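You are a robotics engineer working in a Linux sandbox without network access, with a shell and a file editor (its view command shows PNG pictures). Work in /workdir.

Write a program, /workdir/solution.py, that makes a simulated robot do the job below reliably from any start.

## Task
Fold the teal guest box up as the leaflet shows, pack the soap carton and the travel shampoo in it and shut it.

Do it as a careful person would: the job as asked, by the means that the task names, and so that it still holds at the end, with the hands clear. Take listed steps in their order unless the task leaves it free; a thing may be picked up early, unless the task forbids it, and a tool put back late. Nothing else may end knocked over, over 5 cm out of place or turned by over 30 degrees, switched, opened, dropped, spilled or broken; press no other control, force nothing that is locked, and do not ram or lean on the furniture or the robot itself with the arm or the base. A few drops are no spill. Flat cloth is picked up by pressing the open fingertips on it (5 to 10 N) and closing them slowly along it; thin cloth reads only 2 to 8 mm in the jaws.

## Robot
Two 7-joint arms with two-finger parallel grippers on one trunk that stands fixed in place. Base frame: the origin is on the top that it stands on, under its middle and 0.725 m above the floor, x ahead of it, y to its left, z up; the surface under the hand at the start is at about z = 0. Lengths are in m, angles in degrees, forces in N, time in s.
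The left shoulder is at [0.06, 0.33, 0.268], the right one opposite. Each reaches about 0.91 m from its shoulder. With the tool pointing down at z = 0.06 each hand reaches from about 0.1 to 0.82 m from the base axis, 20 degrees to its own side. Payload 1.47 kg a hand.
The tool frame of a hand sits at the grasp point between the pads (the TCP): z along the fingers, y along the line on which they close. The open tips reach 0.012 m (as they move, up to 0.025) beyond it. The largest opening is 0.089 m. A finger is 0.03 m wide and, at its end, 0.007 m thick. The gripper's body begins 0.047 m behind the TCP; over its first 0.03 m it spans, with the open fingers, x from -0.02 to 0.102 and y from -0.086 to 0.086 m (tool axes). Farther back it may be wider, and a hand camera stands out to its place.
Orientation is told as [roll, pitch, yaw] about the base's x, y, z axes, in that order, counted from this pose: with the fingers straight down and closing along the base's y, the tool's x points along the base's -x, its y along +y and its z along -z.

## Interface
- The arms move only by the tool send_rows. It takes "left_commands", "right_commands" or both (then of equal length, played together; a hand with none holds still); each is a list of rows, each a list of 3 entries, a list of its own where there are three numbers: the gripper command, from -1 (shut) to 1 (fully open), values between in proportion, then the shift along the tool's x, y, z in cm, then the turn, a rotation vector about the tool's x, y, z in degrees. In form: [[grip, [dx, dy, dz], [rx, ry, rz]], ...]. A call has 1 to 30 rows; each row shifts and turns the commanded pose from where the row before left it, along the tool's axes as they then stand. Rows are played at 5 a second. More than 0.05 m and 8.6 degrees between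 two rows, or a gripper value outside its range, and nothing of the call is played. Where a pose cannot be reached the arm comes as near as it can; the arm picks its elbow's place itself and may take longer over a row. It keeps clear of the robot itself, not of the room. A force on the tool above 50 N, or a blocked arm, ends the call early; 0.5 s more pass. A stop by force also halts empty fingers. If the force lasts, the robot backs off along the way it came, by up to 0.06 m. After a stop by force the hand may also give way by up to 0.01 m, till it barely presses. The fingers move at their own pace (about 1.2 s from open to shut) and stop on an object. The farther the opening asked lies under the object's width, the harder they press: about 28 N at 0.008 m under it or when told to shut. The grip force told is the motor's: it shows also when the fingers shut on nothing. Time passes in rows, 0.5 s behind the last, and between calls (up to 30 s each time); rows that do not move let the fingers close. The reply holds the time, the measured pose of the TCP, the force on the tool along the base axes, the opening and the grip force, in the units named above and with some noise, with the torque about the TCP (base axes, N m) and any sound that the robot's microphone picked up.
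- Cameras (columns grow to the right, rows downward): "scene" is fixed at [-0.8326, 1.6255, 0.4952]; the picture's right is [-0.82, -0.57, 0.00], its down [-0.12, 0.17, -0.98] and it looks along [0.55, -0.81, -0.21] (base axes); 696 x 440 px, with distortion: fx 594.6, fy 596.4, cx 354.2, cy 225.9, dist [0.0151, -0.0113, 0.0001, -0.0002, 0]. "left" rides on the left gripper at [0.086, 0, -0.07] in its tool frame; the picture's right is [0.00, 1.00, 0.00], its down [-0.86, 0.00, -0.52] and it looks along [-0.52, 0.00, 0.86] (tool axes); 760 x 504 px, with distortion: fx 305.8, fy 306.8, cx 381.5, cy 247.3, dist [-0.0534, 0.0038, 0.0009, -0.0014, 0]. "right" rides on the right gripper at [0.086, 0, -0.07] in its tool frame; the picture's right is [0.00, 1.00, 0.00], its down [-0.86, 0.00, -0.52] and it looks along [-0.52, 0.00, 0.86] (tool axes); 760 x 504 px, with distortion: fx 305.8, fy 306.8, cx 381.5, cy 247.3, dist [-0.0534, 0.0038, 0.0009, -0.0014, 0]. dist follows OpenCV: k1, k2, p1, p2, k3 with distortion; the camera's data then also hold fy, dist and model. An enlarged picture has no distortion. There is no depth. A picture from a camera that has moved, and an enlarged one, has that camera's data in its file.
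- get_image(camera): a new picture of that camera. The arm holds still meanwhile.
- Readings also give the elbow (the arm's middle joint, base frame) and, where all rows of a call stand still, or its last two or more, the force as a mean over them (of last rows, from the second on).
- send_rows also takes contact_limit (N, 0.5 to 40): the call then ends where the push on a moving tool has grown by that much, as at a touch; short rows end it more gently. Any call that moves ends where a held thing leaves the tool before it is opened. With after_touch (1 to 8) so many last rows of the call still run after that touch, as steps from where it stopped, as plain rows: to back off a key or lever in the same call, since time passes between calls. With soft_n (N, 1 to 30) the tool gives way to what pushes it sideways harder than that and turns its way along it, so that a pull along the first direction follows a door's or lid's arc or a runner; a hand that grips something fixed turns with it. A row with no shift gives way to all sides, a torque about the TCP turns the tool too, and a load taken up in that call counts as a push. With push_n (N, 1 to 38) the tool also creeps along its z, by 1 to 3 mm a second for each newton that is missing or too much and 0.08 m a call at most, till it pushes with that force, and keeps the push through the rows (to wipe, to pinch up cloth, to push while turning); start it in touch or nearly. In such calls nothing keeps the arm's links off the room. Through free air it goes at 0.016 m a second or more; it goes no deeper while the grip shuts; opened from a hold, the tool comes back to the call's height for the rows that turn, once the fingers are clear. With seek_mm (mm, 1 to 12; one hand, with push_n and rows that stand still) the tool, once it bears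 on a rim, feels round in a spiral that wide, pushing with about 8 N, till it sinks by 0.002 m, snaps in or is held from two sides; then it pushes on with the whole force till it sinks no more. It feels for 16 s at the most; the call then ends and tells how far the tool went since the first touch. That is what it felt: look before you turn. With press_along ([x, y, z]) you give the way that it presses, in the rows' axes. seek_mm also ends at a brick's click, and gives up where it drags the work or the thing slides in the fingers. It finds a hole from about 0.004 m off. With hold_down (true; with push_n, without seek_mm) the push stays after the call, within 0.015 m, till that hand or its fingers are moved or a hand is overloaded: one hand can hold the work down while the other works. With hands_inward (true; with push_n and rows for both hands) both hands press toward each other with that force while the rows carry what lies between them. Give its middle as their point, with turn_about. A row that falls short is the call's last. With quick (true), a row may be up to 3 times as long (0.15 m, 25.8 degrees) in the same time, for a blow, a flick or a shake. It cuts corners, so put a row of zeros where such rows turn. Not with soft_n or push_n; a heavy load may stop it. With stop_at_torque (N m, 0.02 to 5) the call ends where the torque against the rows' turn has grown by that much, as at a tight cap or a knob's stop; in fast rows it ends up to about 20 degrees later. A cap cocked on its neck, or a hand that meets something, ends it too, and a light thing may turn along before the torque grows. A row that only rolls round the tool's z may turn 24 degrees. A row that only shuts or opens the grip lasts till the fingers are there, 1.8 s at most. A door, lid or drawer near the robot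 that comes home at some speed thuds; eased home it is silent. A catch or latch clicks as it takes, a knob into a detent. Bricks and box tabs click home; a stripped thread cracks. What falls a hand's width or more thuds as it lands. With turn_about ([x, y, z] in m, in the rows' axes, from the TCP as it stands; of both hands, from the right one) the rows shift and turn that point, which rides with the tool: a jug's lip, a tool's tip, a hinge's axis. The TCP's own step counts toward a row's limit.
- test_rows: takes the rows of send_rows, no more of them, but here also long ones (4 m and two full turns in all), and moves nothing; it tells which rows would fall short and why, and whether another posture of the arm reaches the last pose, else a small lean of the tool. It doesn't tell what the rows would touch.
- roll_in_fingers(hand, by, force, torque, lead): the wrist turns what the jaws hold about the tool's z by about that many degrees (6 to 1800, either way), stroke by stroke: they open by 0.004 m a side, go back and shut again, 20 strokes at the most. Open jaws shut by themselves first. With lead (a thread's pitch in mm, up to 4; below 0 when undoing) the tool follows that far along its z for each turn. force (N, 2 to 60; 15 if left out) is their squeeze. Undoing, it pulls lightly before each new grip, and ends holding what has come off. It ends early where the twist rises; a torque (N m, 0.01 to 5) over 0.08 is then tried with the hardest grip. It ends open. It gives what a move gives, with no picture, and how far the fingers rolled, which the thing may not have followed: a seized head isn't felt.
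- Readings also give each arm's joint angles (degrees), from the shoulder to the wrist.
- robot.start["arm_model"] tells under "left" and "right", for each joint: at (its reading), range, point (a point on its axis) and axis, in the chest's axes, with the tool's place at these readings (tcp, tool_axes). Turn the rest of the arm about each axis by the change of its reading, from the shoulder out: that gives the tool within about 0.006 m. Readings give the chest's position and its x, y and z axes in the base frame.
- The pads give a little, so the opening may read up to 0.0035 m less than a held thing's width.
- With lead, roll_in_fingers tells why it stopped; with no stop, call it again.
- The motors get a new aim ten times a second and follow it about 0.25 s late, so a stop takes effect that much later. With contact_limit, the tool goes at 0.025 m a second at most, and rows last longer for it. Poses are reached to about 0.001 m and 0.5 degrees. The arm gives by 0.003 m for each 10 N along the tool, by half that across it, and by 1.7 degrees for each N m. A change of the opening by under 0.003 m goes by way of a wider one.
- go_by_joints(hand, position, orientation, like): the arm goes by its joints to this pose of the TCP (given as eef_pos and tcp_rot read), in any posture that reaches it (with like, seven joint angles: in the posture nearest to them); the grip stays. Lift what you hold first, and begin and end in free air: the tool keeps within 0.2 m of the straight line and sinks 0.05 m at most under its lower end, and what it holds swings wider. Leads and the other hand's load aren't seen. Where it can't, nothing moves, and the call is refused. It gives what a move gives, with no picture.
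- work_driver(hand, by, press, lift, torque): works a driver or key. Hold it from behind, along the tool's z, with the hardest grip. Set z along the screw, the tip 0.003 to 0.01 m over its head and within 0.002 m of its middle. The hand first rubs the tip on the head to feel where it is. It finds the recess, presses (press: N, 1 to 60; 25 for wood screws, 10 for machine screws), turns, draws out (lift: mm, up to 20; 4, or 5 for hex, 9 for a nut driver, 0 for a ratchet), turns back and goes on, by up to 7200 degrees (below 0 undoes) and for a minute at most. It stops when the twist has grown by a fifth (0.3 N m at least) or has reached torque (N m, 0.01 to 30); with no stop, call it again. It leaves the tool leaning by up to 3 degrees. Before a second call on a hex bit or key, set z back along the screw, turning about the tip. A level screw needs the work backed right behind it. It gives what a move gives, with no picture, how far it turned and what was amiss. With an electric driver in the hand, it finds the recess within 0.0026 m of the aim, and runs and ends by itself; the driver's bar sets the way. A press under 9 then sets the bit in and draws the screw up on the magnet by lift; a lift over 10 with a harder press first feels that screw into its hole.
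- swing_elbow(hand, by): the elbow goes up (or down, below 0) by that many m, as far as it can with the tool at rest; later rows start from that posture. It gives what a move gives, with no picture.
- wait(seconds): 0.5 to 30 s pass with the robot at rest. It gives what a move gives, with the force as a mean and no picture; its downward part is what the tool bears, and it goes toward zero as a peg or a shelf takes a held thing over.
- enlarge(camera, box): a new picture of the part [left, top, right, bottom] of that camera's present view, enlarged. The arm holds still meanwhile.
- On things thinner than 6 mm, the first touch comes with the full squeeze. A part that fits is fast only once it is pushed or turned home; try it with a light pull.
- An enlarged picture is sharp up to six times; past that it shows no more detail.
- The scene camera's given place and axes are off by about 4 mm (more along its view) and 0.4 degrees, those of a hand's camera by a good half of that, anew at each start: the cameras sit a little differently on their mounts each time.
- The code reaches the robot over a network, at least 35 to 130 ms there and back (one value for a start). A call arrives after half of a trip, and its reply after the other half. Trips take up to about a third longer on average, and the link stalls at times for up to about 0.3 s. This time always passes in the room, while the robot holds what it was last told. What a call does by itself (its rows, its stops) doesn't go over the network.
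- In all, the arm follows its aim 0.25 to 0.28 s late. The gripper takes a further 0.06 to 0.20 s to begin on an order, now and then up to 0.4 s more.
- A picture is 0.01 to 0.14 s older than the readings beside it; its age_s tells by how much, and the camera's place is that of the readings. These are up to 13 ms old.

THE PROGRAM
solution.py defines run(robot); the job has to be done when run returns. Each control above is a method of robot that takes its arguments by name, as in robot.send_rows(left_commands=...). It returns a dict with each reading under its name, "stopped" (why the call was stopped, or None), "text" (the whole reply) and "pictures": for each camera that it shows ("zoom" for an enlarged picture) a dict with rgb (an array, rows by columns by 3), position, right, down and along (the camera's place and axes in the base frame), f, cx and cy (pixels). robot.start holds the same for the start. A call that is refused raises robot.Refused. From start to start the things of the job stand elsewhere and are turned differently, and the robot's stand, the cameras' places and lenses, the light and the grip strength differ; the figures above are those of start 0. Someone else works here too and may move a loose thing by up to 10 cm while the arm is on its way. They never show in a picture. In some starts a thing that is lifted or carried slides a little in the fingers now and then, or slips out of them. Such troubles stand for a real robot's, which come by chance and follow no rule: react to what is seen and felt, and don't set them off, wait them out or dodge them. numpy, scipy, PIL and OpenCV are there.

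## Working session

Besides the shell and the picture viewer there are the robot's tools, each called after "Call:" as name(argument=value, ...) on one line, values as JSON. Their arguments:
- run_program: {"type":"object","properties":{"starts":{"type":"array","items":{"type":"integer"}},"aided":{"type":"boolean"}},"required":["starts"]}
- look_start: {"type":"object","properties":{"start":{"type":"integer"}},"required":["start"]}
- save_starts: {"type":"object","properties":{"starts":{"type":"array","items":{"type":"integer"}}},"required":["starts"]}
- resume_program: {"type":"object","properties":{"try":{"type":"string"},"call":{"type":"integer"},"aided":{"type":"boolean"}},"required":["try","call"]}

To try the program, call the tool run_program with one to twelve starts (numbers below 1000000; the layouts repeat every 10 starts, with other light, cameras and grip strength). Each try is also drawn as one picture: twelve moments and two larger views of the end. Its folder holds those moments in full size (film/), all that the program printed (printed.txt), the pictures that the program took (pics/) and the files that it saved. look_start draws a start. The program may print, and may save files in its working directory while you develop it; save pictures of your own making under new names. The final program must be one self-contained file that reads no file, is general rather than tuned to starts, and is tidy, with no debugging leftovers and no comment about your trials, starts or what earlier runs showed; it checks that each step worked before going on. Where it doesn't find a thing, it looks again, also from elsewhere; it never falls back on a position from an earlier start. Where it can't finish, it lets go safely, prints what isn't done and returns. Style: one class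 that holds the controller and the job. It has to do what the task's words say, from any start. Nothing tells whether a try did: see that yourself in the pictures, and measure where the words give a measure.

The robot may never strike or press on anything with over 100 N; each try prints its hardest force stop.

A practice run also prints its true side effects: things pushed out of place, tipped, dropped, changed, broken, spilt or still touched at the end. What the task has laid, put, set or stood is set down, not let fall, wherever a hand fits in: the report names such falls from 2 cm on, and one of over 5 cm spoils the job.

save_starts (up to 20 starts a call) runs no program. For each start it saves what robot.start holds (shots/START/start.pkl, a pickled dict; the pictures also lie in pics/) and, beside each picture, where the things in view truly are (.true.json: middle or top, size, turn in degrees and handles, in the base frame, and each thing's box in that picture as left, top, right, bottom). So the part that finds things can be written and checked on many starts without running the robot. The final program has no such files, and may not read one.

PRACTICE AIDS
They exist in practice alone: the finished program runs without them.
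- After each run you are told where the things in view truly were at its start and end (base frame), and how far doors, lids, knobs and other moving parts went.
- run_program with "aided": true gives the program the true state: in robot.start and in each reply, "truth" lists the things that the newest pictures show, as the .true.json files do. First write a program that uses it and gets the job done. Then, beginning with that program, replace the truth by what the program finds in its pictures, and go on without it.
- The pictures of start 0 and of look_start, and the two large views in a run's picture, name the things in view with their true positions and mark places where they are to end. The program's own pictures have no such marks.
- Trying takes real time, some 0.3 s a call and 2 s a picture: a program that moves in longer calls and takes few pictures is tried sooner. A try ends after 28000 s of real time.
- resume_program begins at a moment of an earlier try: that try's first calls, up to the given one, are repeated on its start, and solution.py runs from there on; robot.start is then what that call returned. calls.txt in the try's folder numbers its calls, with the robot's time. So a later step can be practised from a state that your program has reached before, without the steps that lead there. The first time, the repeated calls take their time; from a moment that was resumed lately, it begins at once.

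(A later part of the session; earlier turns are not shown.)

```bash
cd /workdir/dev; cat src/50_walls.py src/60_items.py src/70_lid.py src/80_job.py src/90_dbg.py e.py; cat lg.sh sheet.py
```

```text
    # ------------------------------------------------------------------ setting up the walls

    def ear_grasp(self, side, wall, lean, camera):
        """A pinch on a back ear with the back wall at the angle `wall` and the hand leaning forward."""
        tip = self.on_panel(("back ear", side), [side * 114.5, 85.3, CARD / 2], folds={"back": wall, ("back ear", side): 90}).tip
        return Pose(tip, turn(self.axes[:, 0], lean) @ tool(camera * self.axes[:, 1]), 0.0)

    def raise_back(self, side):
        """Swings the back wall up by its ears, hand over hand. The hand opposite `side` keeps hold."""
        first, second = HANDS[side < 0], HANDS[side > 0]
        start = np.clip(self.folds["back"], 0, 40)
        lower = [self.ear_grasp(side, wall, wall - 5, 1) for wall in np.linspace(start, 45, 10)]
        upper = [self.ear_grasp(-side, wall, wall - 63, -1) for wall in np.linspace(45, 90, 10)]
        self.make_room(first, self.at(0, 0))
        self.pinch(first, lower[0], lower, gap=0.035)
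        self.move(first, *lower[1:], spin=20)
        self.folds.update(back=45.0, lid=-50.0)
        self.pinch(second, upper[0], upper, gap=0.035)
        self.let_go(first)
        self.rise(first, 0.12)
        self.move(second, *upper[1:], spin=20)
        self.folds.update(back=89.0, lid=-40.0)

    def straddle(self, side, outer, lean, gap):
        """A pose over a side wall, given the outer fingertip's place (u, z) and the lean outward."""
        half = 500 * gap
        tip = self.at(side * (outer[0] - half * cosd(lean)), 0, outer[1] + half * sind(lean))
        return Pose(tip, turn(self.axes[:, 1], side * lean) @ tool(-self.axes[:, 1]), gap)

    def side_grasp(self, side, lean=0):
        """A pinch on a finished side wall, the hand leaning forward along it."""
        pose = self.straddle(side, (HALF_U - 2.35, 28), 0, 0.0)
        return pose._replace(axes=turn(self.axes[:, 0], lean) @ pose.axes)

    def roll_side(self, side):
        """One finger raises the outer wall; the other presses the inner wall down till its tabs lock."""
        hand, raising = HANDS[side < 0], []
        for angle in np.linspace(12, 89, 14):
            lean = np.interp(angle, [12, 60], [15, 28])
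            slope = max(angle, 90 - lean)
            u = HALF_U + WALL * cosd(angle) - 11 * cosd(slope) + 1.0
            z = CARD / 2 + WALL * sind(angle) - 11 * sind(slope)
            raising.append(self.straddle(side, (u, max(z, 3)), lean, OPEN))
        entry = [self.straddle(side, place, 15, OPEN) for place in ((172, 85), (172, 30), (160, 3))]
        closing = [self.straddle(side, (93, z), lean, gap) for z, lean, gap in
                   ((56, 33, OPEN), (56, 33, 0.046), (50, 16, 0.043), (43, 0, 0.039), (32, 0, 0.026), (28, 0, 0.014))]
        self.travel(hand, entry[0], 0.09, then=entry[1:] + raising + closing)
        self.move(hand, *entry[1:], speed=0.08)
        self.move(hand, *raising, speed=0.04)
        self.move(hand, *closing[:2], closing[1], speed=0.04, spin=20)
        self.peek('outer up', hand)  #dbg
        for pose in closing[2:]:  #dbg
            if self.move(hand, pose, pose, speed=0.03, spin=20): break  #dbg
            self.peek('closing', hand)  #dbg
        self.move(hand, *[self.side_grasp(side)] * 4, speed=0.03)
        self.centre = self.centre + self.axes[:, 0] * (self.axes[:, 0] @ (self.measured(hand).tip - self.side_grasp(side).tip))
        self.peek('shut', hand)  #dbg
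        self.lock_trials(hand, side)  #dbg
        self.folds.update({("outer", side): 90.0, ("rim", side): 90.0, ("inner", side): 90.0})

    def set_up_walls(self):
        side = 1 if self.work_y >= 0 else -1
        first, second = HANDS[side < 0], HANDS[side > 0]
        self.raise_back(side)
        self.roll_side(side)
        self.grip_card(first)
        self.let_go(second)
        self.roll_side(-side)
        for hand in (second, first):
            self.let_go(hand, 0.03)
        self.look(second)

    # ------------------------------------------------------------------ soap and shampoo

    def item_grasp(self, name, camera, lean):
        """A grasp across an item's width with the camera over one end, the hand leaning towards an end."""
        centre, yaw = self.items[name]
        along = turn(Z, yaw) @ X
        tip = centre + along * 0.02 * np.sign(lean) * (abs(lean) >= 30)
        height = 0.011 if lean == 0 else 0.003 + FINGER / 2 * abs(sind(lean))
        return Pose(np.r_[tip[:2], height], turn(np.cross(Z, along), lean) @ tool(camera * along), ITEMS[name][1] + 0.026)

    def easiest_grasp(self, name):
        """The hand, and the camera's end and the lean as `item_grasp` takes them."""
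        ways = [(hand, camera, lean) for hand in HANDS for camera in (1, -1) for lean in (0, 15, -15, 30, -30, 42, -42, 52, -52)]
        across = {hand: np.linalg.norm((self.items[name][0] - self.shoulder(hand))[:2]) for hand in HANDS}
        plans = []
        for way in sorted(ways, key=lambda way: abs(way[2]) + 100 * across[way[0]] + 100 * ((name, way) in self.no_good)):
            hand, grasp = way[0], self.item_grasp(name, *way[1:])
            poses = [drawn_back(grasp, 0.08), grasp]
            merit = min(0.7 - across[hand], *(self.body_clearance(pose) - 0.012 for pose in poses))
            if merit > -0.015:
                merit = min(merit, 0.004 - self.best_posture(hand, poses)[0])
            else:
                merit -= 1
            if merit > -0.03:
                self.make_room(hand, grasp.tip)
                merit -= 0.5 * (not all(self.reachable(hand, pose) for pose in poses))
            self.log('   <way', name, way, round(merit, 3))  #dbg
            plans.append((merit - 0.05 * ((name, way) in self.no_good), way))
            if plans[-1][0] > 0:
                break
        return max(plans)[1]

    def pick(self, name):
        """Lifts an item. Returns the hand, the grasp and its lean."""
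        hand, camera, lean = self.easiest_grasp(name)
        grasp = self.item_grasp(name, camera, lean)
        self.log('   <pick', name, hand, camera, lean)  #dbg
        self.make_room(hand, grasp.tip)
        try:
            self.travel(hand, drawn_back(grasp, 0.08), 0.1, then=[grasp])
        except Failed:
            self.no_good.append((name, (hand, camera, lean)))
            raise
        self.check_item(hand, name)
        grasp = self.item_grasp(name, camera, lean)
        self.move(hand, drawn_back(grasp, 0.045), grasp, speed=0.08)
        self.set_gap(hand, ITEMS[name][1] - 0.01)
        self.move(hand, lifted(drawn_back(self.aim[hand], 0.04), 0.01), speed=0.1)
        self.check_held(hand, name)
        return hand, grasp, lean

    def check_held(self, hand, name):
        if self.width(hand) < ITEMS[name][1] - 0.007:
            raise Failed(f"the {name} is not in the fingers")

    def set_down(self, name, hand, pose, height):
        """Carries the held item at `height` to where the hand's pose is `pose`, and lets go once it stands."""
        pose = pose._replace(gap=self.aim[hand].gap)
        self.make_room(hand, pose.tip)
        self.travel(hand, lifted(pose, height - pose.tip[2]), height, then=[pose])
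        self.check_held(hand, name)
        self.peek('held', hand)  #dbg
        self.touch_down(hand, floor=pose.tip[2] - 0.004, speed=0.025)
        if self.measured(hand).tip[2] > pose.tip[2] + 0.008:
            raise Failed(f"the {name} met something on its way down")
        self.set_gap(hand, ITEMS[name][1] + 0.006)
        self.items[name] = np.r_[pose.tip[:2], ITEMS[name][2] / 2], heading(pose.axes[:, 0])
        self.rise(hand, 0.1)
        self.look(hand)

    def put_aside(self, name, hand, grasp):
        """Sets the held item down beside the work place, where nothing else lies."""
        taken = [(corner, 0.07) for corner in self.centre + self.corners() @ self.axes.T]
        taken += [(spot, 0.09) for spot in self.flat_spots()]
        taken += [(self.items[other][0], 0.14) for other in ITEMS if other != name]
        plans = []
        for y in np.arange(0.345, max(0.35, self.room[hand] - 0.1), 0.06):
            for bearing in (90, -90, 50, -50):
                x = 0.06 + np.sqrt(max(0.23 ** 2 - (y - 0.33) ** 2, 0.0)) - 0.015 * cosd(bearing)
                place = np.array([x, SIDE[hand] * y, grasp.tip[2]])
                pose = Pose(place, turn(Z, bearing - heading(grasp.axes[:, 0])) @ grasp.axes, grasp.gap)
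                free = min(np.linalg.norm((place - spot)[:2]) - margin for spot, margin in taken)
                crowding = self.best_posture(hand, [lifted(pose, 0.05), pose, lifted(pose, 0.09)])[0]
                plans.append((min(free, 0.0) - max(crowding, 0.0) - 0.02 * y - 0.005 * cosd(bearing), pose))
        self.set_down(name, hand, max(plans, key=lambda plan: plan[0])[1], 0.06)

    def in_the_way(self, name):
        return abs(self.items[name][0][1]) < 0.33 and self.items[name][0][0] > 0.08

    def clear_place(self):
        for name in ITEMS:
            self.repeat(lambda: self.put_aside(name, *self.pick(name)[:2]), lambda: not self.in_the_way(name),
                        f"the {name} could not be put aside")

    def packed(self, name):
        u, v, _ = 1000 * self.axes.T @ (self.items[name][0] - self.centre)
        return abs(u) < 60 and abs(v) < 30

    def pack_one(self, name):
        hand, grasp, lean = self.pick(name)
        if lean:
            return self.put_aside(name, hand, grasp)
        others = [self.axes[:, 0] @ (self.items[other][0] - self.centre) for other in ITEMS if self.packed(other)]
        side = -np.sign(others[0]) if others else SIDE[hand]
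        place = self.at(side * (55 - 500 * ITEMS[name][1]), 1.5, CARD + 1000 * grasp.tip[2])
        self.set_down(name, hand, Pose(place, tool(-self.axes[:, 1]), 0.0), 0.09)

    def pack(self):
        for name in ITEMS:
            self.repeat(lambda: self.pack_one(name), lambda: self.packed(name), f"the {name} could not be packed", tries=5)

    # ------------------------------------------------------------------ the lid

    def lid_lean(self):
        """How far the lid leans forward from upright."""
        return self.folds["back"] + self.folds["lid"] - 90

    def leaning(self, lean, tuck=0.0):
        return {"lid": 90 - self.folds["back"] + lean, "tuck": tuck}

    def tuck_grasp(self, side, lean=HELD, tuck=0.0):
        outward = 10 if self.room[HANDS[side < 0]] > 0.55 else 5
        axes = tool(side * X, -Y * cosd(outward) - side * X * sind(outward))
        return self.on_panel("tuck", [side * 57, 259, CARD / 2], axes, self.leaning(lean, tuck))

    def take_lid(self, side):
        """A finger behind the tuck flap's edge stands the lid up; then the hand pinches the flap."""
        hand, grasp, poses = HANDS[side < 0], self.tuck_grasp(side), []
        for lean in np.linspace(min(self.lid_lean(), -10) - 7, 0, 8):
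            gap = np.interp(lean, [-25, 0], [OPEN, 0.03])
            along = side * np.interp(lean, [-40, 0], [0 if self.room[hand] < 0.55 else 45, 45])
            edge = self.on_panel("tuck", [along, 284, 0], folds=self.leaning(lean)).tip
            poses.append(Pose(edge - self.axes[:, 1] * gap / 2 - Z * 0.023, tool(side * self.axes[:, 0]), gap))
        poses.append(grasp._replace(gap=0.02))
        self.make_room(hand, poses[0].tip, grasp.tip)
        self.travel(hand, poses[0], poses[0].tip[2] + 0.05, then=poses)
        self.move(hand, *poses[1:], speed=0.06)
        self.grip_card(hand)
        self.folds.update(self.leaning(HELD))

    def sweep_wing(self, name, angle):
        """Creases a wing of the held lid right round against it; past square the hand turns with it."""
        side, poses = name[1], []
        hand, hinge = HANDS[side < 0], self.on_panel("lid", [side * 82.5, 192, CARD / 2])
        outward, up, forward = (hinge.axes * [side, 1, 1]).T
        for reached in np.linspace(min(self.folds[name], 70) - 15, angle, 18):
            along = outward * cosd(reached) + forward * sind(reached)
            normal = outward * sind(reached) - forward * cosd(reached)
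            axes = tool(outward if reached < 90 else normal, -up)
            poses.append(Pose(hinge.tip + (30 * along + stand_off(normal @ axes[:, :2]) * normal) / 1000, axes, 0.0))
        outside = Pose(hinge.tip + outward * 0.06 + forward * 0.03, poses[0].axes, 0.0)
        self.travel(hand, poses[0], 0.18, then=poses)
        self.move(hand, *poses[1:], speed=0.06, spin=30)
        self.peek('swept', hand)  #dbg
        back = [pose for pose in poses[-2::-1] if np.dot(pose.axes[:, 0], outward) < 0.999]
        self.move(hand, *back, outside, speed=0.06, spin=30)
        self.rise(hand, 0.18)
        self.folds[name] = springs_back_to(angle)
        self.look(hand)

    def crease_lid_flaps(self):
        side = 1 if self.work_y >= 0 else -1
        first, second = HANDS[side < 0], HANDS[side > 0]
        self.overview(first)
        self.take_lid(side)
        self.crease_till_it_stays(("wing", -side), self.sweep_wing)
        creasing = [self.tuck_grasp(-side, HELD - (48 + HELD) * share, 86 * share) for share in np.linspace(0, 1, 10)]
        self.pinch(second, creasing[0], creasing, gap=0.035)
        self.let_go(first)
        self.crease_till_it_stays(("wing", side), self.sweep_wing)
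        self.make_room(second, creasing[-1].tip)
        self.move(second, *creasing[1:], creasing[-1], creasing[-1], speed=0.06, spin=20)
        self.peek('tuck', second)  #dbg
        self.move(second, self.tuck_grasp(-side, -42, 65), self.tuck_grasp(-side, -36, 45), speed=0.06, spin=20)
        self.let_go(second, 0.05)
        self.folds.update(self.leaning(-36, 44))
        self.overview(first)

    def lid_presser(self, side, lean):
        """Shut fingers behind the lid, or on it once it leans forward."""
        axes = turn(self.axes[:, 1], side * 12) @ tool(-self.axes[:, 1])
        if lean < 0:
            touch = self.on_panel("lid", [side * 50, 231, 0], folds=self.leaning(lean)).tip - Z * 0.02
        else:
            touch = self.on_panel("lid", [side * 50, 211, 0], folds=self.leaning(lean)).tip
        return Pose(touch + self.axes[:, 1] * FINGER / 2, axes, 0.0)

    def tuck_pusher(self, side, tuck):
        """Shut fingers whose narrow side meets the tuck flap's edge, with the lid ajar."""
        edge = self.on_panel("tuck", [side * 45, 284, 0], folds=self.leaning(AJAR, tuck)).tip
        lean = np.clip(38 - (tuck + AJAR - 90), 0, 25)
        axes = turn(self.axes[:, 1], side * 12) @ turn(self.axes[:, 0], -lean) @ tool(self.axes[:, 1])
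        overlap = min(0.014, edge[2] - 0.0635)
        return Pose(edge - axes[:, 0] * FINGER / 2 + axes[:, 2] * overlap, axes, 0.0)

    def shut_lid(self):
        """One hand lowers the lid; the other bends the tuck flap in behind the front wall."""
        side = 1 if self.work_y >= 0 else -1
        presser, pusher = HANDS[side < 0], HANDS[side > 0]
        lowering = [self.lid_presser(side, lean) for lean in np.linspace(min(self.lid_lean(), 0) - 10, AJAR, 14)]
        waiting = Pose(self.at(-side * 170, -110, 140), tool(self.axes[:, 1]), 0.0)
        self.travel(pusher, waiting, 0.14)
        self.travel(presser, lowering[0], 0.24, then=lowering + [self.lid_presser(side, 90)])
        self.move(presser, *lowering[1:], speed=0.06)
        self.folds.update(self.leaning(AJAR, self.folds["tuck"]))
        self.look(presser)
        bending = [self.tuck_pusher(-side, tuck) for tuck in np.linspace(self.folds["tuck"], 110, 12)]
        before = bending[0]._replace(tip=bending[0].tip - self.axes[:, 1] * 0.008)
        self.travel(pusher, before, 0.14, then=bending)
        self.move(pusher, *bending, bending[-1], speed=0.03, spin=20)
        self.peek('bent', presser)  #dbg
        self.move(presser, *[self.lid_presser(side, lean) for lean in (62, 66, 69)], speed=0.03)
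        self.peek('entered', presser)  #dbg
        self.move(pusher, self.shifted(pusher, -self.axes[:, 1] * 0.02 + Z * 0.01), speed=0.05)
        self.rise(pusher, 0.1)
        self.move(presser, *[self.lid_presser(side, lean) for lean in (76, 82, 87, 92)], speed=0.025, contact_limit=6)
        self.peek('pressed', presser)  #dbg
        self.rise(presser, 0.1)
        self.folds.update(self.leaning(90, 90))
        self.move(pusher, waiting)
        self.park(pusher)
        self.overview(presser)

    # ------------------------------------------------------------------ the job

    def repeat(self, action, done, trouble, tries=3):
        """Does `action` till `done()` holds, and stands back for a new look after each mishap."""
        for _ in range(tries):
            if done():
                return
            try:
                action()
            except Failed as mishap:
                print(f"Trying again: {mishap}.")
                self.recover()
        if not done():
            raise GiveUp(trouble)

    def recover(self):
        for hand in HANDS:
            self.resync(hand)
            if 0.0008 < self.width(hand) < 0.01:
                self.set_gap(hand, 0.035)
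            self.rise(hand, 0.1)

    def steps(self):
        return [("find the box, the soap and the shampoo", self.survey),
                ("clear the work place", self.clear_place),
                ("crease the front wall", self.crease_front_wall),
                ("crease the front ears", self.crease_front_ears),
                ("crease the back ears and the inner walls", self.crease_side_flaps),
                ("set up and lock the walls", self.set_up_walls),
                ("pack the soap and the shampoo", self.pack),
                ("crease the lid's flaps", self.crease_lid_flaps),
                ("shut the lid", self.shut_lid)]
    # ---- dev only
    def dbg_init(self):
        import time, pickle
        np.set_printoptions(precision=4, suppress=True, linewidth=200)
        self.t0 = time.time(); self.shots = []; self.truth = {}; self.verbose = True
        self.scene = self.robot.start.get('pictures', {}).get('scene'); self.press = ''
        job = self
        class Count:
            def __init__(s, r): s.r = r; s.start = r.start; s.Refused = r.Refused; s.n = 0
            def __getattr__(s, k):
                f = getattr(s.r, k)
                def g(**kw):
                    s.n += 1; r = f(**kw); job.note(r); return r
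                return g
        self.robot = Count(self.robot); self.note(self.robot.start)
    def note(self, r):
        if 'clock' not in r: return
        for t in r.get('truth', []): self.truth[t['name'].replace('teal guest box ', '')] = t
        for l in r.get('text', '').split('\n'):
            if l.startswith('hardest press') and l != self.press: self.press = l; print('!!!!', l)
    def dbg_row(self, paths, options):
        import time, sys
        f = sys._getframe(1); names = []
        while f and len(names) < 3:
            if f.f_code.co_name not in ('play', 'move', '<lambda>', 'run'): names.append(f.f_code.co_name)
            f = f.f_back
            if f and f.f_code.co_name == 'run': break
        for h in paths:
            m = self.measured(h, self.aim[h].gap); e = 1000 * (m.tip - self.aim[h].tip)
            ea = np.degrees(np.linalg.norm(Rotation.from_matrix(m.axes.T @ self.aim[h].axes).as_rotvec()))
            loc = '' if self.centre is None else np.round(1000 * self.axes.T @ (m.tip - self.centre), 1)
            c = self.crowding(h, self.joints(h))
            self.log(f"[{self.robot.n} {self.reply['clock']:.0f}s] {'<'.join(names)} {h[0]} p={m.tip.round(3)} b={loc} e={e.round(1)}/{ea:.0f} F={self.reply[h+'_ft_force']} w={1000*self.width(h):.1f}"
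                  + (f" CROWD{c.argmax()}={c.max():.3f}" if c.max() > 0.004 and c.argmax() < 9 else '') + f" j={self.joints(h).round().astype(int)}" , (self.reply['stopped'] or '').replace('the force on the tool changed by as much as was asked', 'touch').split(';')[0].split('(the read')[0][11:90],
                  *[l for l in self.reply['text'].split('\n') if any(w in l for w in ('sound', 'short', 'heard', 'click'))])
    def log(self, *a):
        t = ' '.join(str(x) for x in a)
        with open('log.txt', 'a') as f: f.write(t + '\n')
        if 'blocked' in t or 'short' in t or 'its limit' in t: print(t[:60], t[-120:])
    def true_box(self):
        if FAKE: return
        t = self.truth['teal guest box']; self.set_frame(t['centre'], t['yaw'])
        for k, n in (('soap', 'soap carton'), ('shampoo', 'travel shampoo')):
            if n in self.truth: self.items[k] = np.array(self.truth[n]['centre']), self.truth[n]['yaw']
        names = {'front wall': 'front', 'back wall': 'back', 'lid': 'lid', 'tuck flap': 'tuck'}
        for w, s in (('left', -1), ('right', 1)):
            for a, b in (('front ear',) * 2, ('back ear',) * 2, ('outer wall', 'outer'), ('wall top', 'rim'), ('inner wall', 'inner'), ('lid wing', 'wing')): names[w + ' ' + a] = (b, s)
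        for n, k in names.items():
            if n in self.truth: self.folds[k] = self.truth[n]['now']
    def look(self, hand):
        import sys
        f = sys._getframe(1); tag = f.f_code.co_name
        if tag in ('check_box', 'check_item', 'overview'): tag += '<' + f.f_back.f_code.co_name
        self.peek(tag, hand); self.true_box()
    def peek(self, tag, cam):
        import pickle, os
        r = self.robot.get_image(camera=cam); c = dict(r['pictures'][cam]); rgb = c.pop('rgb')
        os.makedirs('looks', exist_ok=True)
        cv2.imwrite(f'looks/{self.robot.n:03d}.png', rgb[..., ::-1], [cv2.IMWRITE_PNG_COMPRESSION, 1])
        pickle.dump(dict(tag=tag, hand=cam, cam=c, truth=r.get('truth'), known=dict(self.truth), centre=self.centre, axes=self.axes, folds=dict(self.folds), items=dict(self.items),
                         poses={h: tuple(self.measured(h)) for h in HANDS}, joints={h: self.joints(h) for h in HANDS}), open(f'looks/{self.robot.n:03d}.pkl', 'wb'))
        self.angles(r, tag)
    def true_folds(self):
        keep = self.centre, self.axes, dict(self.folds), dict(self.items); self.true_box(); f = self.folds
        self.centre, self.axes, self.folds, self.items = keep
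        return f
    def lock_trials(self, hand, side):
        def locked():
            self.set_gap(hand, 0.022); self.peek('opened', hand); f = self.true_folds()
            return min(f['rim', side], f['inner', side], f['outer', side]) > 70 and f['rim', side] + f['inner', side] + f['outer', side] > 266
        g = self.side_grasp(side)
        if locked(): return print('LOCK', side)
        self.move(hand, lifted(g, -0.02)._replace(gap=0.022)); self.set_gap(hand, 0.0); self.peek('low pinch', hand)
        if locked(): return print('LOCK by low pinch', side)
        print('NO LOCK'); raise GiveUp('no lock')
    def angles(self, r, tag=''):
        o = []
        for t in sorted(r.get('truth', []), key=lambda t: t['name']):
            n = t['name'].split()
            if 'now' in t and abs(t['now']) > 1.5: o.append(''.join(w[0] for w in n[3:]).upper() + ('g' if n[-1] == 'wing' else '') + f"={t['now']:.0f}")
            if t['name'] == 'teal guest box': o.insert(0, f"box={t['centre']} yaw={t['yaw']} tilt={t['tilt']}")
        self.log(f'   <{self.robot.n}> {tag}:', ' '.join(o))
import os, re, sys, traceback
def run(robot):
    m = re.search(r'start(\d+)', os.getcwd()); start = int(m[1]) if m else 0
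    CREASES['front'] = (166, 76, 100)
    CREASES['front ear'] = (168, 70, 100); CREASES['wing'] = (166, 75, 100); CREASES['back ear'] = (161, 78, 100)
    j = Job(robot); j.true_box()
    j.push, j.tilt, a = {7: (11, 0, 97), 17: (13, 0, 97), 27: (9.5, 0, 97), 37: (11, 10, 110), 2: (12, 8, 97), 4: (10, 0, 97), 1: (12, 0, 108)}.get(start, (11.5, 0, 97))
    CREASES['inner'] = (a, 35, 80)
    try:
        for what, f in j.steps():
            f(); j.log('   <%d> DONE' % j.robot.n, what); last = what
    except Exception as e:
        j.log(traceback.format_exc()); print('FAILED', what, j.robot.n, repr(e))
#!/bin/bash
# lg.sh RUN FROM TO [grep -v pattern]; env J=1 keeps joints, P=1 keeps p
L=/workdir/runs/$1/log.txt
awk -v a=$2 -v b=$3 '{s=$0; if(s ~ /^ *[\[<][0-9]/){sub(/^ *[\[<]/,"",s); n=s+0} if(n>=a&&n<=b)print}' $L | if [ -z "$P" ]; then sed 's/p=\[[^]]*\] //'; else sed 's/ b=\[[^]]*\]//'; fi | if [ -z "$J" ]; then sed 's/ j=\[[^]]*\]//'; else cat; fi | sed 's/<once//; s/<repeat//; s/<set_up_walls//; s/^\[\([0-9]*\) [0-9]*s\]/\1/; s/  */ /g; s/, /,/g; s/\[ /[/g; s/ \]/]/g' | grep -v "${4:-ZZZ}" | cut -c1-${W:-170}
"""sheet.py RUN out.png n1 n2 ... : hand-camera looks side by side"""
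import sys,cv2,numpy as np,pickle
run=sys.argv[1]; ims=[]
for n in sys.argv[3:]:
    r,n=(n.split(':') if ':' in n else (run,n))
    im=cv2.imread(f'/workdir/runs/{r}/looks/{int(n):03d}.png'); d=pickle.load(open(f'/workdir/runs/{r}/looks/{int(n):03d}.pkl','rb'))
    cv2.putText(im,f"{r[4:]} {n} {d['tag']} {d['hand']}",(5,20),0,0.6,(0,0,255),2); ims.append(im)
c=2 if len(ims)<=4 else 3
while len(ims)%c: ims.append(0*ims[0])
s=np.vstack([np.hstack(ims[i:i+c]) for i in range(0,len(ims),c)])
if s.shape[1]>1600: s=cv2.resize(s,None,fx=1600/s.shape[1],fy=1600/s.shape[1],interpolation=cv2.INTER_AREA)
cv2.imwrite(sys.argv[2],s)
```

```bash
cd /workdir; for s in 7 37; do echo == $s; grep -n "pinched" runs/036_start$s/log.txt | head -2; n=$(grep "pinched" runs/036_start$s/log.txt | head -1 | sed 's/.*<\([0-9]*\)>.*/\1/'); W=210 dev/lg.sh 036_start$s $((n-3)) $((n+22)); done
```

```text
== 7
230:   <213> pinched: box=[0.291, 0.002, 0.001] yaw=90.0 tilt=0 FW=82 LBE=85 LFE=87 LIW=76 LOW=4 LWT=9 RBE=89 RFE=85 RIW=75 ROW=5
 <210> check_box<crease_rims: box=[0.292,0.002,0.001] yaw=90.0 tilt=0 FW=82 LBE=85 LFE=88 LIW=39 RBE=90 RFE=85 RIW=37
211 move_both<crease_rims<crease_side_flaps l b=[161.5 0.9 15.5] e=[-0.9 -1.1 0.6]/0 F=[0.3,1.0,-0.6] w=88.8 
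211 move_both<crease_rims<crease_side_flaps r b=[-163.5 1.5 15.2] e=[-1.5 -0.9 0.3]/0 F=[-0.3,-0.2,-0.5] w=88.9 
212 move_both<crease_rims<crease_side_flaps l b=[153.2 0.3 14.8] e=[-0.3 -0.4 -0.1]/0 F=[0.3,0.1,0.4] w=1.9 
212 move_both<crease_rims<crease_side_flaps r b=[-153.3 0.3 14.8] e=[-0.3 0.3 -0.1]/0 F=[-0.3,0.1,2.4] w=1.8 
 <213> pinched: box=[0.291,0.002,0.001] yaw=90.0 tilt=0 FW=82 LBE=85 LFE=87 LIW=76 LOW=4 LWT=9 RBE=89 RFE=85 RIW=75 ROW=5
214 move_both<crease_rims<crease_side_flaps l b=[152.2 -0.1 21.2] e=[0.1 -0.6 -0.3]/0 F=[0.1,1.0,0.6] w=1.9 
214 move_both<crease_rims<crease_side_flaps r b=[-152.9 0.8 20.7] e=[-0.8 -0.1 -0.8]/0 F=[-0.3,-1.0,0.7] w=1.8 
215 move_both<crease_rims<crease_side_flaps l b=[151.9 -0.6 23.2] e=[0.6 1.4 -0.1]/0 F=[-1.0,3.0,1.3] w=1.9 
215 move_both<crease_rims<crease_side_flaps r b=[-151.6 0.8 23.6] e=[-0.8 -1.1 0.3]/0 F=[0.5,-3.2,0.9] w=1.8 
 <216> pushed: box=[0.291,0.002,0.001] yaw=90.0 tilt=0 FW=82 LBE=85 LFE=87 LIW=69 LOW=12 LWT=9 RBE=89 RFE=85 RIW=68 ROW=13
217 move_both<crease_rims<crease_side_flaps l b=[151.5 0.5 23.8] e=[-0.5 3.1 0.8]/1 F=[1.3,9.0,2.1] w=1.9 
217 move_both<crease_rims<crease_side_flaps r b=[-151.9 0.7 22.4] e=[-0.7 -3.5 -0.6]/1 F=[-0.2,-7.4,1.1] w=1.8 
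 <218> pushed: box=[0.291,0.002,0.001] yaw=90.0 tilt=0 FW=82 LBE=85 LFE=87 LIW=70 LOW=11 LWT=9 RBE=89 RFE=85 RIW=68 ROW=13
219 move_both<crease_rims<crease_side_flaps l b=[152. 0.8 22.5] e=[-0.8 5.7 -0.2]/1 F=[0.1,14.4,2.8] w=1.9 
219 move_both<crease_rims<crease_side_flaps r b=[-152. 0.9 21.] e=[-0.9 -5.7 -1.7]/1 F=[1.2,-13.6,3.2] w=1.8 
 <220> pushed: box=[0.29,0.002,0.001] yaw=90.0 tilt=0 FW=82 LBE=85 LFE=87 LIW=71 LOW=10 LWT=11 RBE=89 RFE=85 RIW=68 ROW=12
221 move_both<crease_rims<crease_side_flaps l b=[151.8 1.4 21.2] e=[-1.4 7.6 -1.2]/1 F=[1.2,19.8,4.5] w=1.9 
221 move_both<crease_rims<crease_side_flaps r b=[-151.8 1.4 20.5] e=[-1.4 -7.6 -1.9]/2 F=[2.0,-18.6,3.1] w=1.8 
 <222> pushed: box=[0.29,0.002,0.001] yaw=90.0 tilt=0 FW=82 LBE=85 LFE=87 LIW=71 LOW=10 LWT=12 RBE=89 RFE=85 RIW=69 ROW=11
223 move_both<crease_rims<crease_side_flaps l b=[152. 1.4 20.5] e=[-1.4 9.9 -1.6]/2 F=[0.9,21.3,3.8] w=2.4 
223 move_both<crease_rims<crease_side_flaps r b=[-151.6 2.9 19.] e=[-2.9 -9.5 -3.1]/2 F=[1.9,-23.2,3.1] w=2.3 
 <224> pushed: box=[0.289,0.002,0.001] yaw=90.0 tilt=0 FW=82 LBE=85 LFE=87 LIW=71 LOW=8 LWT=14 RBE=89 RFE=85 RIW=69 ROW=10
225 move_both<crease_rims<crease_side_flaps l b=[147.1 -0.7 35.6] e=[0.7 1. 0.5]/0 F=[1.1,7.2,2.0] w=1.9 
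225 move_both<crease_rims<crease_side_flaps r b=[-147.9 0.8 36.2] e=[-0.8 -1.8 1.1]/0 F=[1.2,-6.3,3.2] w=1.9 
 <226> lifted: box=[0.291,0.002,0.001] yaw=90.0 tilt=0 FW=82 LBE=85 LFE=87 LIW=60 LOW=25 LWT=6 RBE=89 RFE=85 RIW=59 ROW=25
227 move_both<crease_rims<crease_side_flaps l b=[146.1 1.1 34.] e=[-1.1 0.1 -1.1]/0 F=[0.1,0.1,-0.4] w=45.1 
227 move_both<crease_rims<crease_side_flaps r b=[-145.8 -0.3 36.] e=[0.3 0.2 0.9]/0 F=[-0.2,0.5,-1.3] w=45.0 
228 crease_rims<crease_side_flaps l b=[149.1 -0.6 99.3] e=[0.6 3.1 -0.8]/0 F=[0.8,-0.6,-0.2] w=45.1 
228 crease_rims<crease_side_flaps r b=[-145.6 0. 100.9] e=[-0. 0.5 0.8]/0 F=[0.2,1.0,0.2] w=45.0 
 <229> crease_rims: box=[0.292,0.001,0.001] yaw=90.0 tilt=0 FW=82 LBE=85 LFE=87 LIW=41 LOW=21 RBE=89 RFE=85 RIW=39 ROW=20
 <230> crease_rims: box=[0.292,0.001,0.001] yaw=90.0 tilt=0 FW=82 LBE=85 LFE=87 LIW=41 LOW=21 RBE=89 RFE=85 RIW=39 ROW=20
 <230> DONE crease the back ears and the inner walls
 <route right [0.001]
231 by_joints<travel<park r b=[-250.9 1.7 119.7] e=[0.3 0.1 -0.3]/0 F=[0.6,-0.5,-0.3] w=45.0 
232 by_joints<true_up<rise l b=[146.8 0.4 100.4] e=[-0.4 -0.3 0.3]/0 F=[0.1,0.1,-0.7] w=45.1 
233 travel<pinch<raise_back l b=[87.9 90.9 86.4] e=[-0.3 -0.6 -0.3]/0 F=[-0.1,-0.2,-0.3] w=35.2 
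 <234> check_box<pinch: box=[0.292,0.001,0.001] yaw=90.0 tilt=0 FW=82 LIW=41 LOW=21 RBE=89 RFE=85 RIW=39 ROW=20
235 pinch<raise_back l b=[88.7 85.5 26.7] e=[-0.2 0.2 -0.3]/0 F=[-0.1,-0.7,0.1] w=35.2 
== 37
211:   <194> pinched: box=[0.291, -0.004, 0.001] yaw=90.0 tilt=0 FW=82 LBE=85 LFE=89 LIW=81 LOW=3 LWT=6 RBE=84 RFE=87 RIW=80 ROW=2
 <191> check_box<crease_rims: box=[0.293,-0.004,0.001] yaw=90.0 tilt=0 FW=82 LBE=86 LFE=89 LIW=49 RBE=85 RFE=87 RIW=45
192 move_both<crease_rims<crease_side_flaps l b=[162.3 1.3 15.2] e=[-1.3 -0.3 0.3]/0 F=[0.1,-1.3,-0.7] w=88.3 
192 move_both<crease_rims<crease_side_flaps r b=[-162.3 1.2 14.6] e=[-1.2 0.3 -0.3]/0 F=[0.6,0.4,0.3] w=88.3 
193 move_both<crease_rims<crease_side_flaps l b=[153.7 0. 14.9] e=[-0. 0.1 -0.]/0 F=[-0.1,-0.4,1.1] w=2.0 
193 move_both<crease_rims<crease_side_flaps r b=[-153.7 0.6 14.8] e=[-0.6 -0.1 -0.1]/0 F=[-1.1,-0.1,-0.1] w=2.2 
 <194> pinched: box=[0.291,-0.004,0.001] yaw=90.0 tilt=0 FW=82 LBE=85 LFE=89 LIW=81 LOW=3 LWT=6 RBE=84 RFE=87 RIW=80 ROW=2
195 move_both<crease_rims<crease_side_flaps l b=[150.8 0.4 21.] e=[-0.4 0.4 -0.3]/0 F=[0.3,2.6,-0.4] w=2.0 
195 move_both<crease_rims<crease_side_flaps r b=[-151.2 0.4 21.3] e=[-0.4 -0.9 0.]/0 F=[0.1,-2.2,0.2] w=2.2 
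196 move_both<crease_rims<crease_side_flaps l b=[150.7 0.4 22.5] e=[-0.4 2.6 -0.6]/1 F=[-0.4,6.2,1.3] w=2.0 
196 move_both<crease_rims<crease_side_flaps r b=[-150.6 0.9 22.2] e=[-0.9 -2.5 -0.9]/0 F=[0.0,-5.2,0.6] w=2.2 
 <197> pushed: box=[0.291,-0.004,0.001] yaw=90.0 tilt=0 FW=82 LBE=85 LFE=89 LIW=84 LOW=10 LWT=7 RBE=84 RFE=87 RIW=83 ROW=9
198 move_both<crease_rims<crease_side_flaps l b=[150.4 1. 22.2] e=[-1. 4.5 -0.7]/1 F=[-0.1,10.2,0.4] w=2.0 
198 move_both<crease_rims<crease_side_flaps r b=[-150.4 1.2 22.1] e=[-1.2 -4.4 -0.7]/1 F=[0.3,-9.9,1.8] w=2.2 
 <199> pushed: box=[0.29,-0.004,0.001] yaw=90.0 tilt=0 FW=82 LBE=85 LFE=89 LIW=83 LOW=10 LWT=8 RBE=84 RFE=87 RIW=83 ROW=8
200 move_both<crease_rims<crease_side_flaps l b=[150.3 1.3 21.2] e=[-1.3 6.5 -1.4]/1 F=[0.5,12.3,1.7] w=2.0 
200 move_both<crease_rims<crease_side_flaps r b=[-150.3 1.8 21.3] e=[-1.8 -6.4 -1.3]/1 F=[0.6,-13.3,2.1] w=2.2 
 <201> pushed: box=[0.29,-0.004,0.001] yaw=90.0 tilt=0 FW=82 LBE=85 LFE=89 LIW=84 LOW=9 LWT=10 RBE=84 RFE=87 RIW=83 ROW=8
202 move_both<crease_rims<crease_side_flaps l b=[150.6 2.1 20.7] e=[-2.1 8.8 -1.5]/2 F=[0.4,15.8,2.0] w=2.0 
202 move_both<crease_rims<crease_side_flaps r b=[-150.2 2.2 21.] e=[-2.2 -8.4 -1.3]/1 F=[0.5,-15.2,2.3] w=2.2 
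 <203> pushed: box=[0.289,-0.004,0.001] yaw=90.0 tilt=0 FW=82 LBE=85 LFE=89 LIW=84 LOW=8 LWT=10 RBE=84 RFE=87 RIW=83 ROW=7
204 move_both<crease_rims<crease_side_flaps l b=[150.3 2.5 20.1] e=[-2.5 10.6 -1.9]/2 F=[0.6,18.7,2.6] w=2.6 
204 move_both<crease_rims<crease_side_flaps r b=[-150. 2.8 19.8] e=[-2.8 -10.4 -2.1]/2 F=[1.2,-21.7,3.4] w=2.4 
 <205> pushed: box=[0.289,-0.004,0.001] yaw=90.0 tilt=0 FW=82 LBE=85 LFE=89 LIW=84 LOW=7 LWT=12 RBE=84 RFE=87 RIW=83 ROW=6
206 move_both<crease_rims<crease_side_flaps l b=[148.4 0.5 35.] e=[-0.5 2.4 -0.1]/1 F=[0.6,7.6,3.2] w=2.0 
206 move_both<crease_rims<crease_side_flaps r b=[-148.6 -0.1 36.3] e=[0.1 -2.5 1.2]/1 F=[-0.2,-8.7,4.1] w=1.9 
 <207> lifted: box=[0.291,-0.005,0.001] yaw=90.0 tilt=0 FW=82 LBE=85 LFE=89 LIW=64 LOW=23 LWT=4 RBE=84 RFE=87 RIW=65 ROW=21
208 move_both<crease_rims<crease_side_flaps l b=[146.5 0.2 34.9] e=[-0.2 0.4 -0.2]/0 F=[0.4,-0.1,0.6] w=44.9 
208 move_both<crease_rims<crease_side_flaps r b=[-146.1 0.7 35.2] e=[-0.7 -0.1 0.1]/0 F=[-0.6,0.1,-1.4] w=45.2 
209 crease_rims<crease_side_flaps l b=[146.1 0.4 99.6] e=[-0.4 0.1 -0.5]/0 F=[0.2,-0.1,0.1] w=44.9 
209 crease_rims<crease_side_flaps r b=[-146.2 0.8 100.] e=[-0.8 -0.2 -0.1]/0 F=[-0.3,-0.3,-0.6] w=45.2 
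 <210> crease_rims: box=[0.292,-0.005,0.001] yaw=90.0 tilt=0 FW=82 LBE=85 LFE=89 LIW=49 LOW=20 RBE=84 RFE=87 RIW=46 ROW=19
 <211> crease_rims: box=[0.292,-0.005,0.001] yaw=90.0 tilt=0 FW=82 LBE=85 LFE=89 LIW=49 LOW=20 RBE=84 RFE=87 RIW=46 ROW=19
 <211> DONE crease the back ears and the inner walls
212 travel<park<make_room r b=[-245.4 2.7 119.7] e=[-0.7 -0.4 -0.3]/0 F=[-0.1,0.4,-0.1] w=45.2 
213 travel<pinch<raise_back l b=[146.9 -0.8 99.2] e=[-0.2 -0.1 -0.9]/0 F=[-0.8,0.1,-0.3] w=34.9 
 <route left [0.001]
214 by_joints<travel<pinch l b=[88.5 90.6 87.] e=[-0.1 -0. 0.2]/0 F=[0.2,-0.1,-0.4] w=34.9 
 <215> check_box<pinch: box=[0.292,-0.005,0.001] yaw=90.0 tilt=0 LFE=89 LIW=49 LOW=20 RBE=84 RFE=87 RIW=46 ROW=19
216 pinch<raise_back l b=[88.2 85.6 27.] e=[-0.3 -0.3 0.]/0 F=[0.6,0.6,0.0] w=34.9 
```

```bash
cd /workdir; W=200 dev/lg.sh 036_start37 222 300 | grep -v route; for s in 17 2; do echo == $s; grep "pushed: \|lifted: \|crease_rims: " runs/036_start$s/log.txt | tail -9 | cut -c1-200; done
```

```text
222 set_gap<grip_card<pinch r b=[-87.5 59.4 39.4] e=[-0.4 1. 1.]/0 F=[-0.3,-0.8,1.9] w=2.0 
223 set_gap<let_go<raise_back l b=[88.5 59. 39.2] e=[-0. -0. 0.8]/0 F=[-0.6,-0.2,-0.7] w=35.5 
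224 let_go<raise_back l b=[89.1 20.6 85.4] e=[-0.2 0.6 1.]/0 F=[0.0,0.4,0.8] w=35.5 
225 rise<raise_back l b=[89.4 19.6 120.8] e=[0.8 0.9 0.8]/0 F=[-0.8,0.7,-0.6] w=35.5 
226 raise_back r b=[-89. 32.7 28.6] e=[-0.4 -0.5 0.6]/0 F=[0.3,-1.2,4.7] w=2.0 
227 travel<roll_side l b=[128.7 0.5 97.] e=[-0.5 -0.3 0.5]/0 F=[-0.4,-0.1,-1.3] w=89.0 
228 roll_side l b=[118.1 0.1 14.5] e=[-0.1 1.1 -0.]/0 F=[0.9,1.1,0.8] w=89.0 
229 roll_side l b=[52.8 -1.2 71.6] e=[1.2 -0.4 2.5]/0 F=[1.6,0.7,4.6] w=88.6 
230 roll_side l b=[73.7 0.2 69.5] e=[-0.2 -0. 1.]/0 F=[-0.8,0.8,2.3] w=47.6 
 <231> outer up: box=[0.291,-0.007,0.001] yaw=89.0 tilt=0 BW=89 LBE=91 LFE=89 LIW=49 LOW=19 RBE=89 RFE=88 RIW=20 ROW=84 RWT=62
232 roll_side l b=[72.7 -0.4 57.5] e=[0.4 0.4 1.6]/0 F=[-0.4,0.9,4.0] w=44.5 
 <233> closing: box=[0.291,-0.007,0.001] yaw=89.0 tilt=0 BW=89 LBE=91 LFE=89 LIW=49 LOW=19 RBE=90 RFE=92 RIW=25 ROW=90 RWT=63
234 roll_side l b=[76.7 -0.9 47.8] e=[0.9 3.2 4.8]/0 F=[-0.7,10.9,13.9] w=43.6 
 <235> closing: box=[0.291,-0.009,0.001] yaw=89.0 tilt=0 BW=89 LBE=92 LFE=89 LIW=49 LOW=19 RBE=106 RFE=93 RIW=47 ROW=91 RWT=71
236 roll_side l b=[83.9 -1. 34.4] e=[1. 3.9 2.4]/0 F=[1.5,10.2,9.2] w=34.0 
 <237> closing: box=[0.292,-0.009,0.001] yaw=89.0 tilt=0 BW=89 LBE=92 LFE=89 LIW=49 LOW=19 RBE=94 RFE=92 RIW=79 ROW=90 RWT=83
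238 roll_side l b=[84.5 -1. 33.2] e=[1. -1.5 5.2]/1 F=[-3.1,4.4,13.9] w=31.6 
 <239> closing: box=[0.291,-0.01,0.001] yaw=89.0 tilt=0 BW=89 LBE=92 LFE=89 LIW=49 LOW=19 RBE=93 RFE=92 RIW=84 ROW=90 RWT=84
240 roll_side l b=[84.9 -1.4 33.8] e=[1.4 -3.4 5.8]/1 F=[-1.9,-0.2,14.3] w=31.6 
 <241> shut: box=[0.292,-0.01,0.001] yaw=89.0 tilt=0 BW=89 LBE=92 LFE=89 LIW=49 LOW=19 RBE=93 RFE=92 RIW=84 ROW=90 RWT=85
242 set_gap<locked<lock_trials l b=[90. -1.6 33.7] e=[1.6 -1.6 5.7]/1 F=[-1.5,2.8,13.8] w=31.1 
 <243> opened: box=[0.292,-0.008,0.001] yaw=89.0 tilt=0 BW=89 LBE=92 LFE=89 LIW=49 LOW=19 RBE=93 RFE=92 RIW=84 ROW=90 RWT=84
244 lock_trials<roll_side l b=[85.7 -5. 13.4] e=[5. -2.6 5.4]/1 F=[3.5,1.4,10.5] w=41.9 
245 set_gap<lock_trials<roll_side l b=[85.9 -5.1 13.6] e=[5.1 -2.4 5.6]/1 F=[4.1,2.2,10.0] w=41.9 
 <246> low pinch: box=[0.293,-0.01,0.001] yaw=88.0 tilt=0 BW=89 LBE=93 LFE=89 LIW=49 LOW=19 RBE=93 RFE=92 RIW=84 ROW=90 RWT=84
247 set_gap<locked<lock_trials l b=[88.4 -3.9 11.6] e=[3.9 0.1 3.6]/1 F=[3.8,5.0,9.1] w=38.5 
 <248> opened: box=[0.294,-0.01,0.001] yaw=88.0 tilt=0 BW=89 LBE=93 LFE=89 LIW=49 LOW=19 RBE=92 RFE=91 RIW=98 ROW=90 RWT=75
Traceback (most recent call last):
 File "solution.py",line 1294,in run
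 f(); j.log(' <%d> DONE' % j.robot.n,what); last = what
 ~^^
 File "solution.py",line 937,in set_up_walls
 self.roll_side(side)
 ~~~~~~~~~~~~~~^^^^^^
 File "solution.py",line 930,in roll_side
 self.lock_trials(hand,side) #dbg
 ~~~~~~~~~~~~~~~~^^^^^^^^^^^^
 File "solution.py",line 1274,in lock_trials
 print('NO LOCK'); raise GiveUp('no lock')
 ^^^^^^^^^^^^^^^^^^^^^^^
<run_path>.GiveUp: no lock

== 17
   <218> check_box<crease_rims: box=[0.291, 0.001, 0.001] yaw=90.0 tilt=0 FW=81 LBE=86 LFE=87 LIW=37 RBE=89 RFE=86 RIW=37
   <224> pushed: box=[0.289, 0.001, 0.001] yaw=90.0 tilt=0 FW=81 LBE=85 LFE=87 LIW=69 LOW=12 LWT=9 RBE=88 RFE=86 RIW=68 ROW=12 RWT=9
   <226> pushed: box=[0.289, 0.001, 0.001] yaw=90.0 tilt=0 FW=81 LBE=85 LFE=87 LIW=69 LOW=12 LWT=10 RBE=88 RFE=86 RIW=69 ROW=12 RWT=10
   <228> pushed: box=[0.288, 0.001, 0.001] yaw=90.0 tilt=0 FW=81 LBE=85 LFE=87 LIW=69 LOW=11 LWT=12 RBE=88 RFE=86 RIW=68 ROW=12 RWT=12
   <230> pushed: box=[0.287, 0.001, 0.001] yaw=90.0 tilt=0 FW=81 LBE=85 LFE=87 LIW=69 LOW=10 LWT=14 RBE=88 RFE=86 RIW=68 ROW=11 RWT=13
   <232> pushed: box=[0.287, 0.001, 0.001] yaw=90.0 tilt=0 FW=81 LBE=85 LFE=87 LIW=63 LOW=8 LWT=23 RBE=88 RFE=86 RIW=68 ROW=11 RWT=15
   <234> lifted: box=[0.289, -0.001, 0.001] yaw=90.0 tilt=0 FW=81 LBE=85 LFE=87 LOW=23 LWT=67 RBE=88 RFE=86 RIW=59 ROW=25 RWT=6
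   <237> crease_rims: box=[0.289, -0.003, 0.001] yaw=90.0 tilt=0 FW=81 LBE=85 LFE=87 LOW=19 LWT=56 RBE=88 RFE=86 RIW=39 ROW=22
   <238> crease_rims: box=[0.289, -0.003, 0.001] yaw=90.0 tilt=0 FW=81 LBE=85 LFE=87 LOW=19 LWT=56 RBE=88 RFE=86 RIW=39 ROW=22
== 2
   <208> check_box<crease_rims: box=[0.292, 0.026, 0.001] yaw=90.0 tilt=0 FW=82 LBE=84 LFE=86 LIW=39 RBE=85 RFE=87
   <214> pushed: box=[0.29, 0.026, 0.001] yaw=90.0 tilt=0 FW=82 LBE=84 LFE=86 LIW=78 LOW=10 LWT=10 RBE=85 RFE=87 ROW=9
   <216> pushed: box=[0.29, 0.026, 0.001] yaw=90.0 tilt=0 FW=82 LBE=84 LFE=86 LIW=78 LOW=10 LWT=11 RBE=85 RFE=87 ROW=8
   <218> pushed: box=[0.289, 0.026, 0.001] yaw=90.0 tilt=0 FW=82 LBE=84 LFE=86 LIW=78 LOW=9 LWT=12 RBE=85 RFE=87 ROW=8
   <220> pushed: box=[0.289, 0.025, 0.001] yaw=90.0 tilt=0 FW=82 LBE=84 LFE=86 LIW=78 LOW=9 LWT=14 RBE=85 RFE=87 ROW=7
   <222> pushed: box=[0.288, 0.025, 0.001] yaw=90.0 tilt=0 FW=82 LBE=84 LFE=86 LIW=78 LOW=9 LWT=14 RBE=85 RFE=87 ROW=6
   <224> lifted: box=[0.291, 0.026, 0.001] yaw=90.0 tilt=0 FW=82 LBE=84 LFE=86 LIW=62 LOW=23 LWT=6 RBE=85 RFE=87 ROW=23
   <227> crease_rims: box=[0.291, 0.026, 0.001] yaw=90.0 tilt=0 FW=82 LBE=84 LFE=86 LIW=44 LOW=21 RBE=85 RFE=87 RIW=45 ROW=19 RWT=3
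   <228> crease_rims: box=[0.291, 0.026, 0.001] yaw=90.0 tilt=0 FW=82 LBE=84 LFE=86 LIW=44 LOW=21 RBE=85 RFE=87 RIW=45 ROW=19 RWT=3
```

```bash
cd /workdir; python3 dev/sheet.py 036_start37 /tmp/a.png 231 235 237 241 246 248; ls runs/036_start37 runs/036_start37/film
```

```text
runs/036_start37:
calls.txt
film
film.png
log.txt
looks
pics
printed.txt
solution.py

runs/036_start37/film:
00_0s.png
01_27s.png
02_44s.png
03_69s.png
04_95s.png
05_119s.png
06_145s.png
07_182s.png
08_226s.png
09_285s.png
10_339s.png
11_408s.png
```

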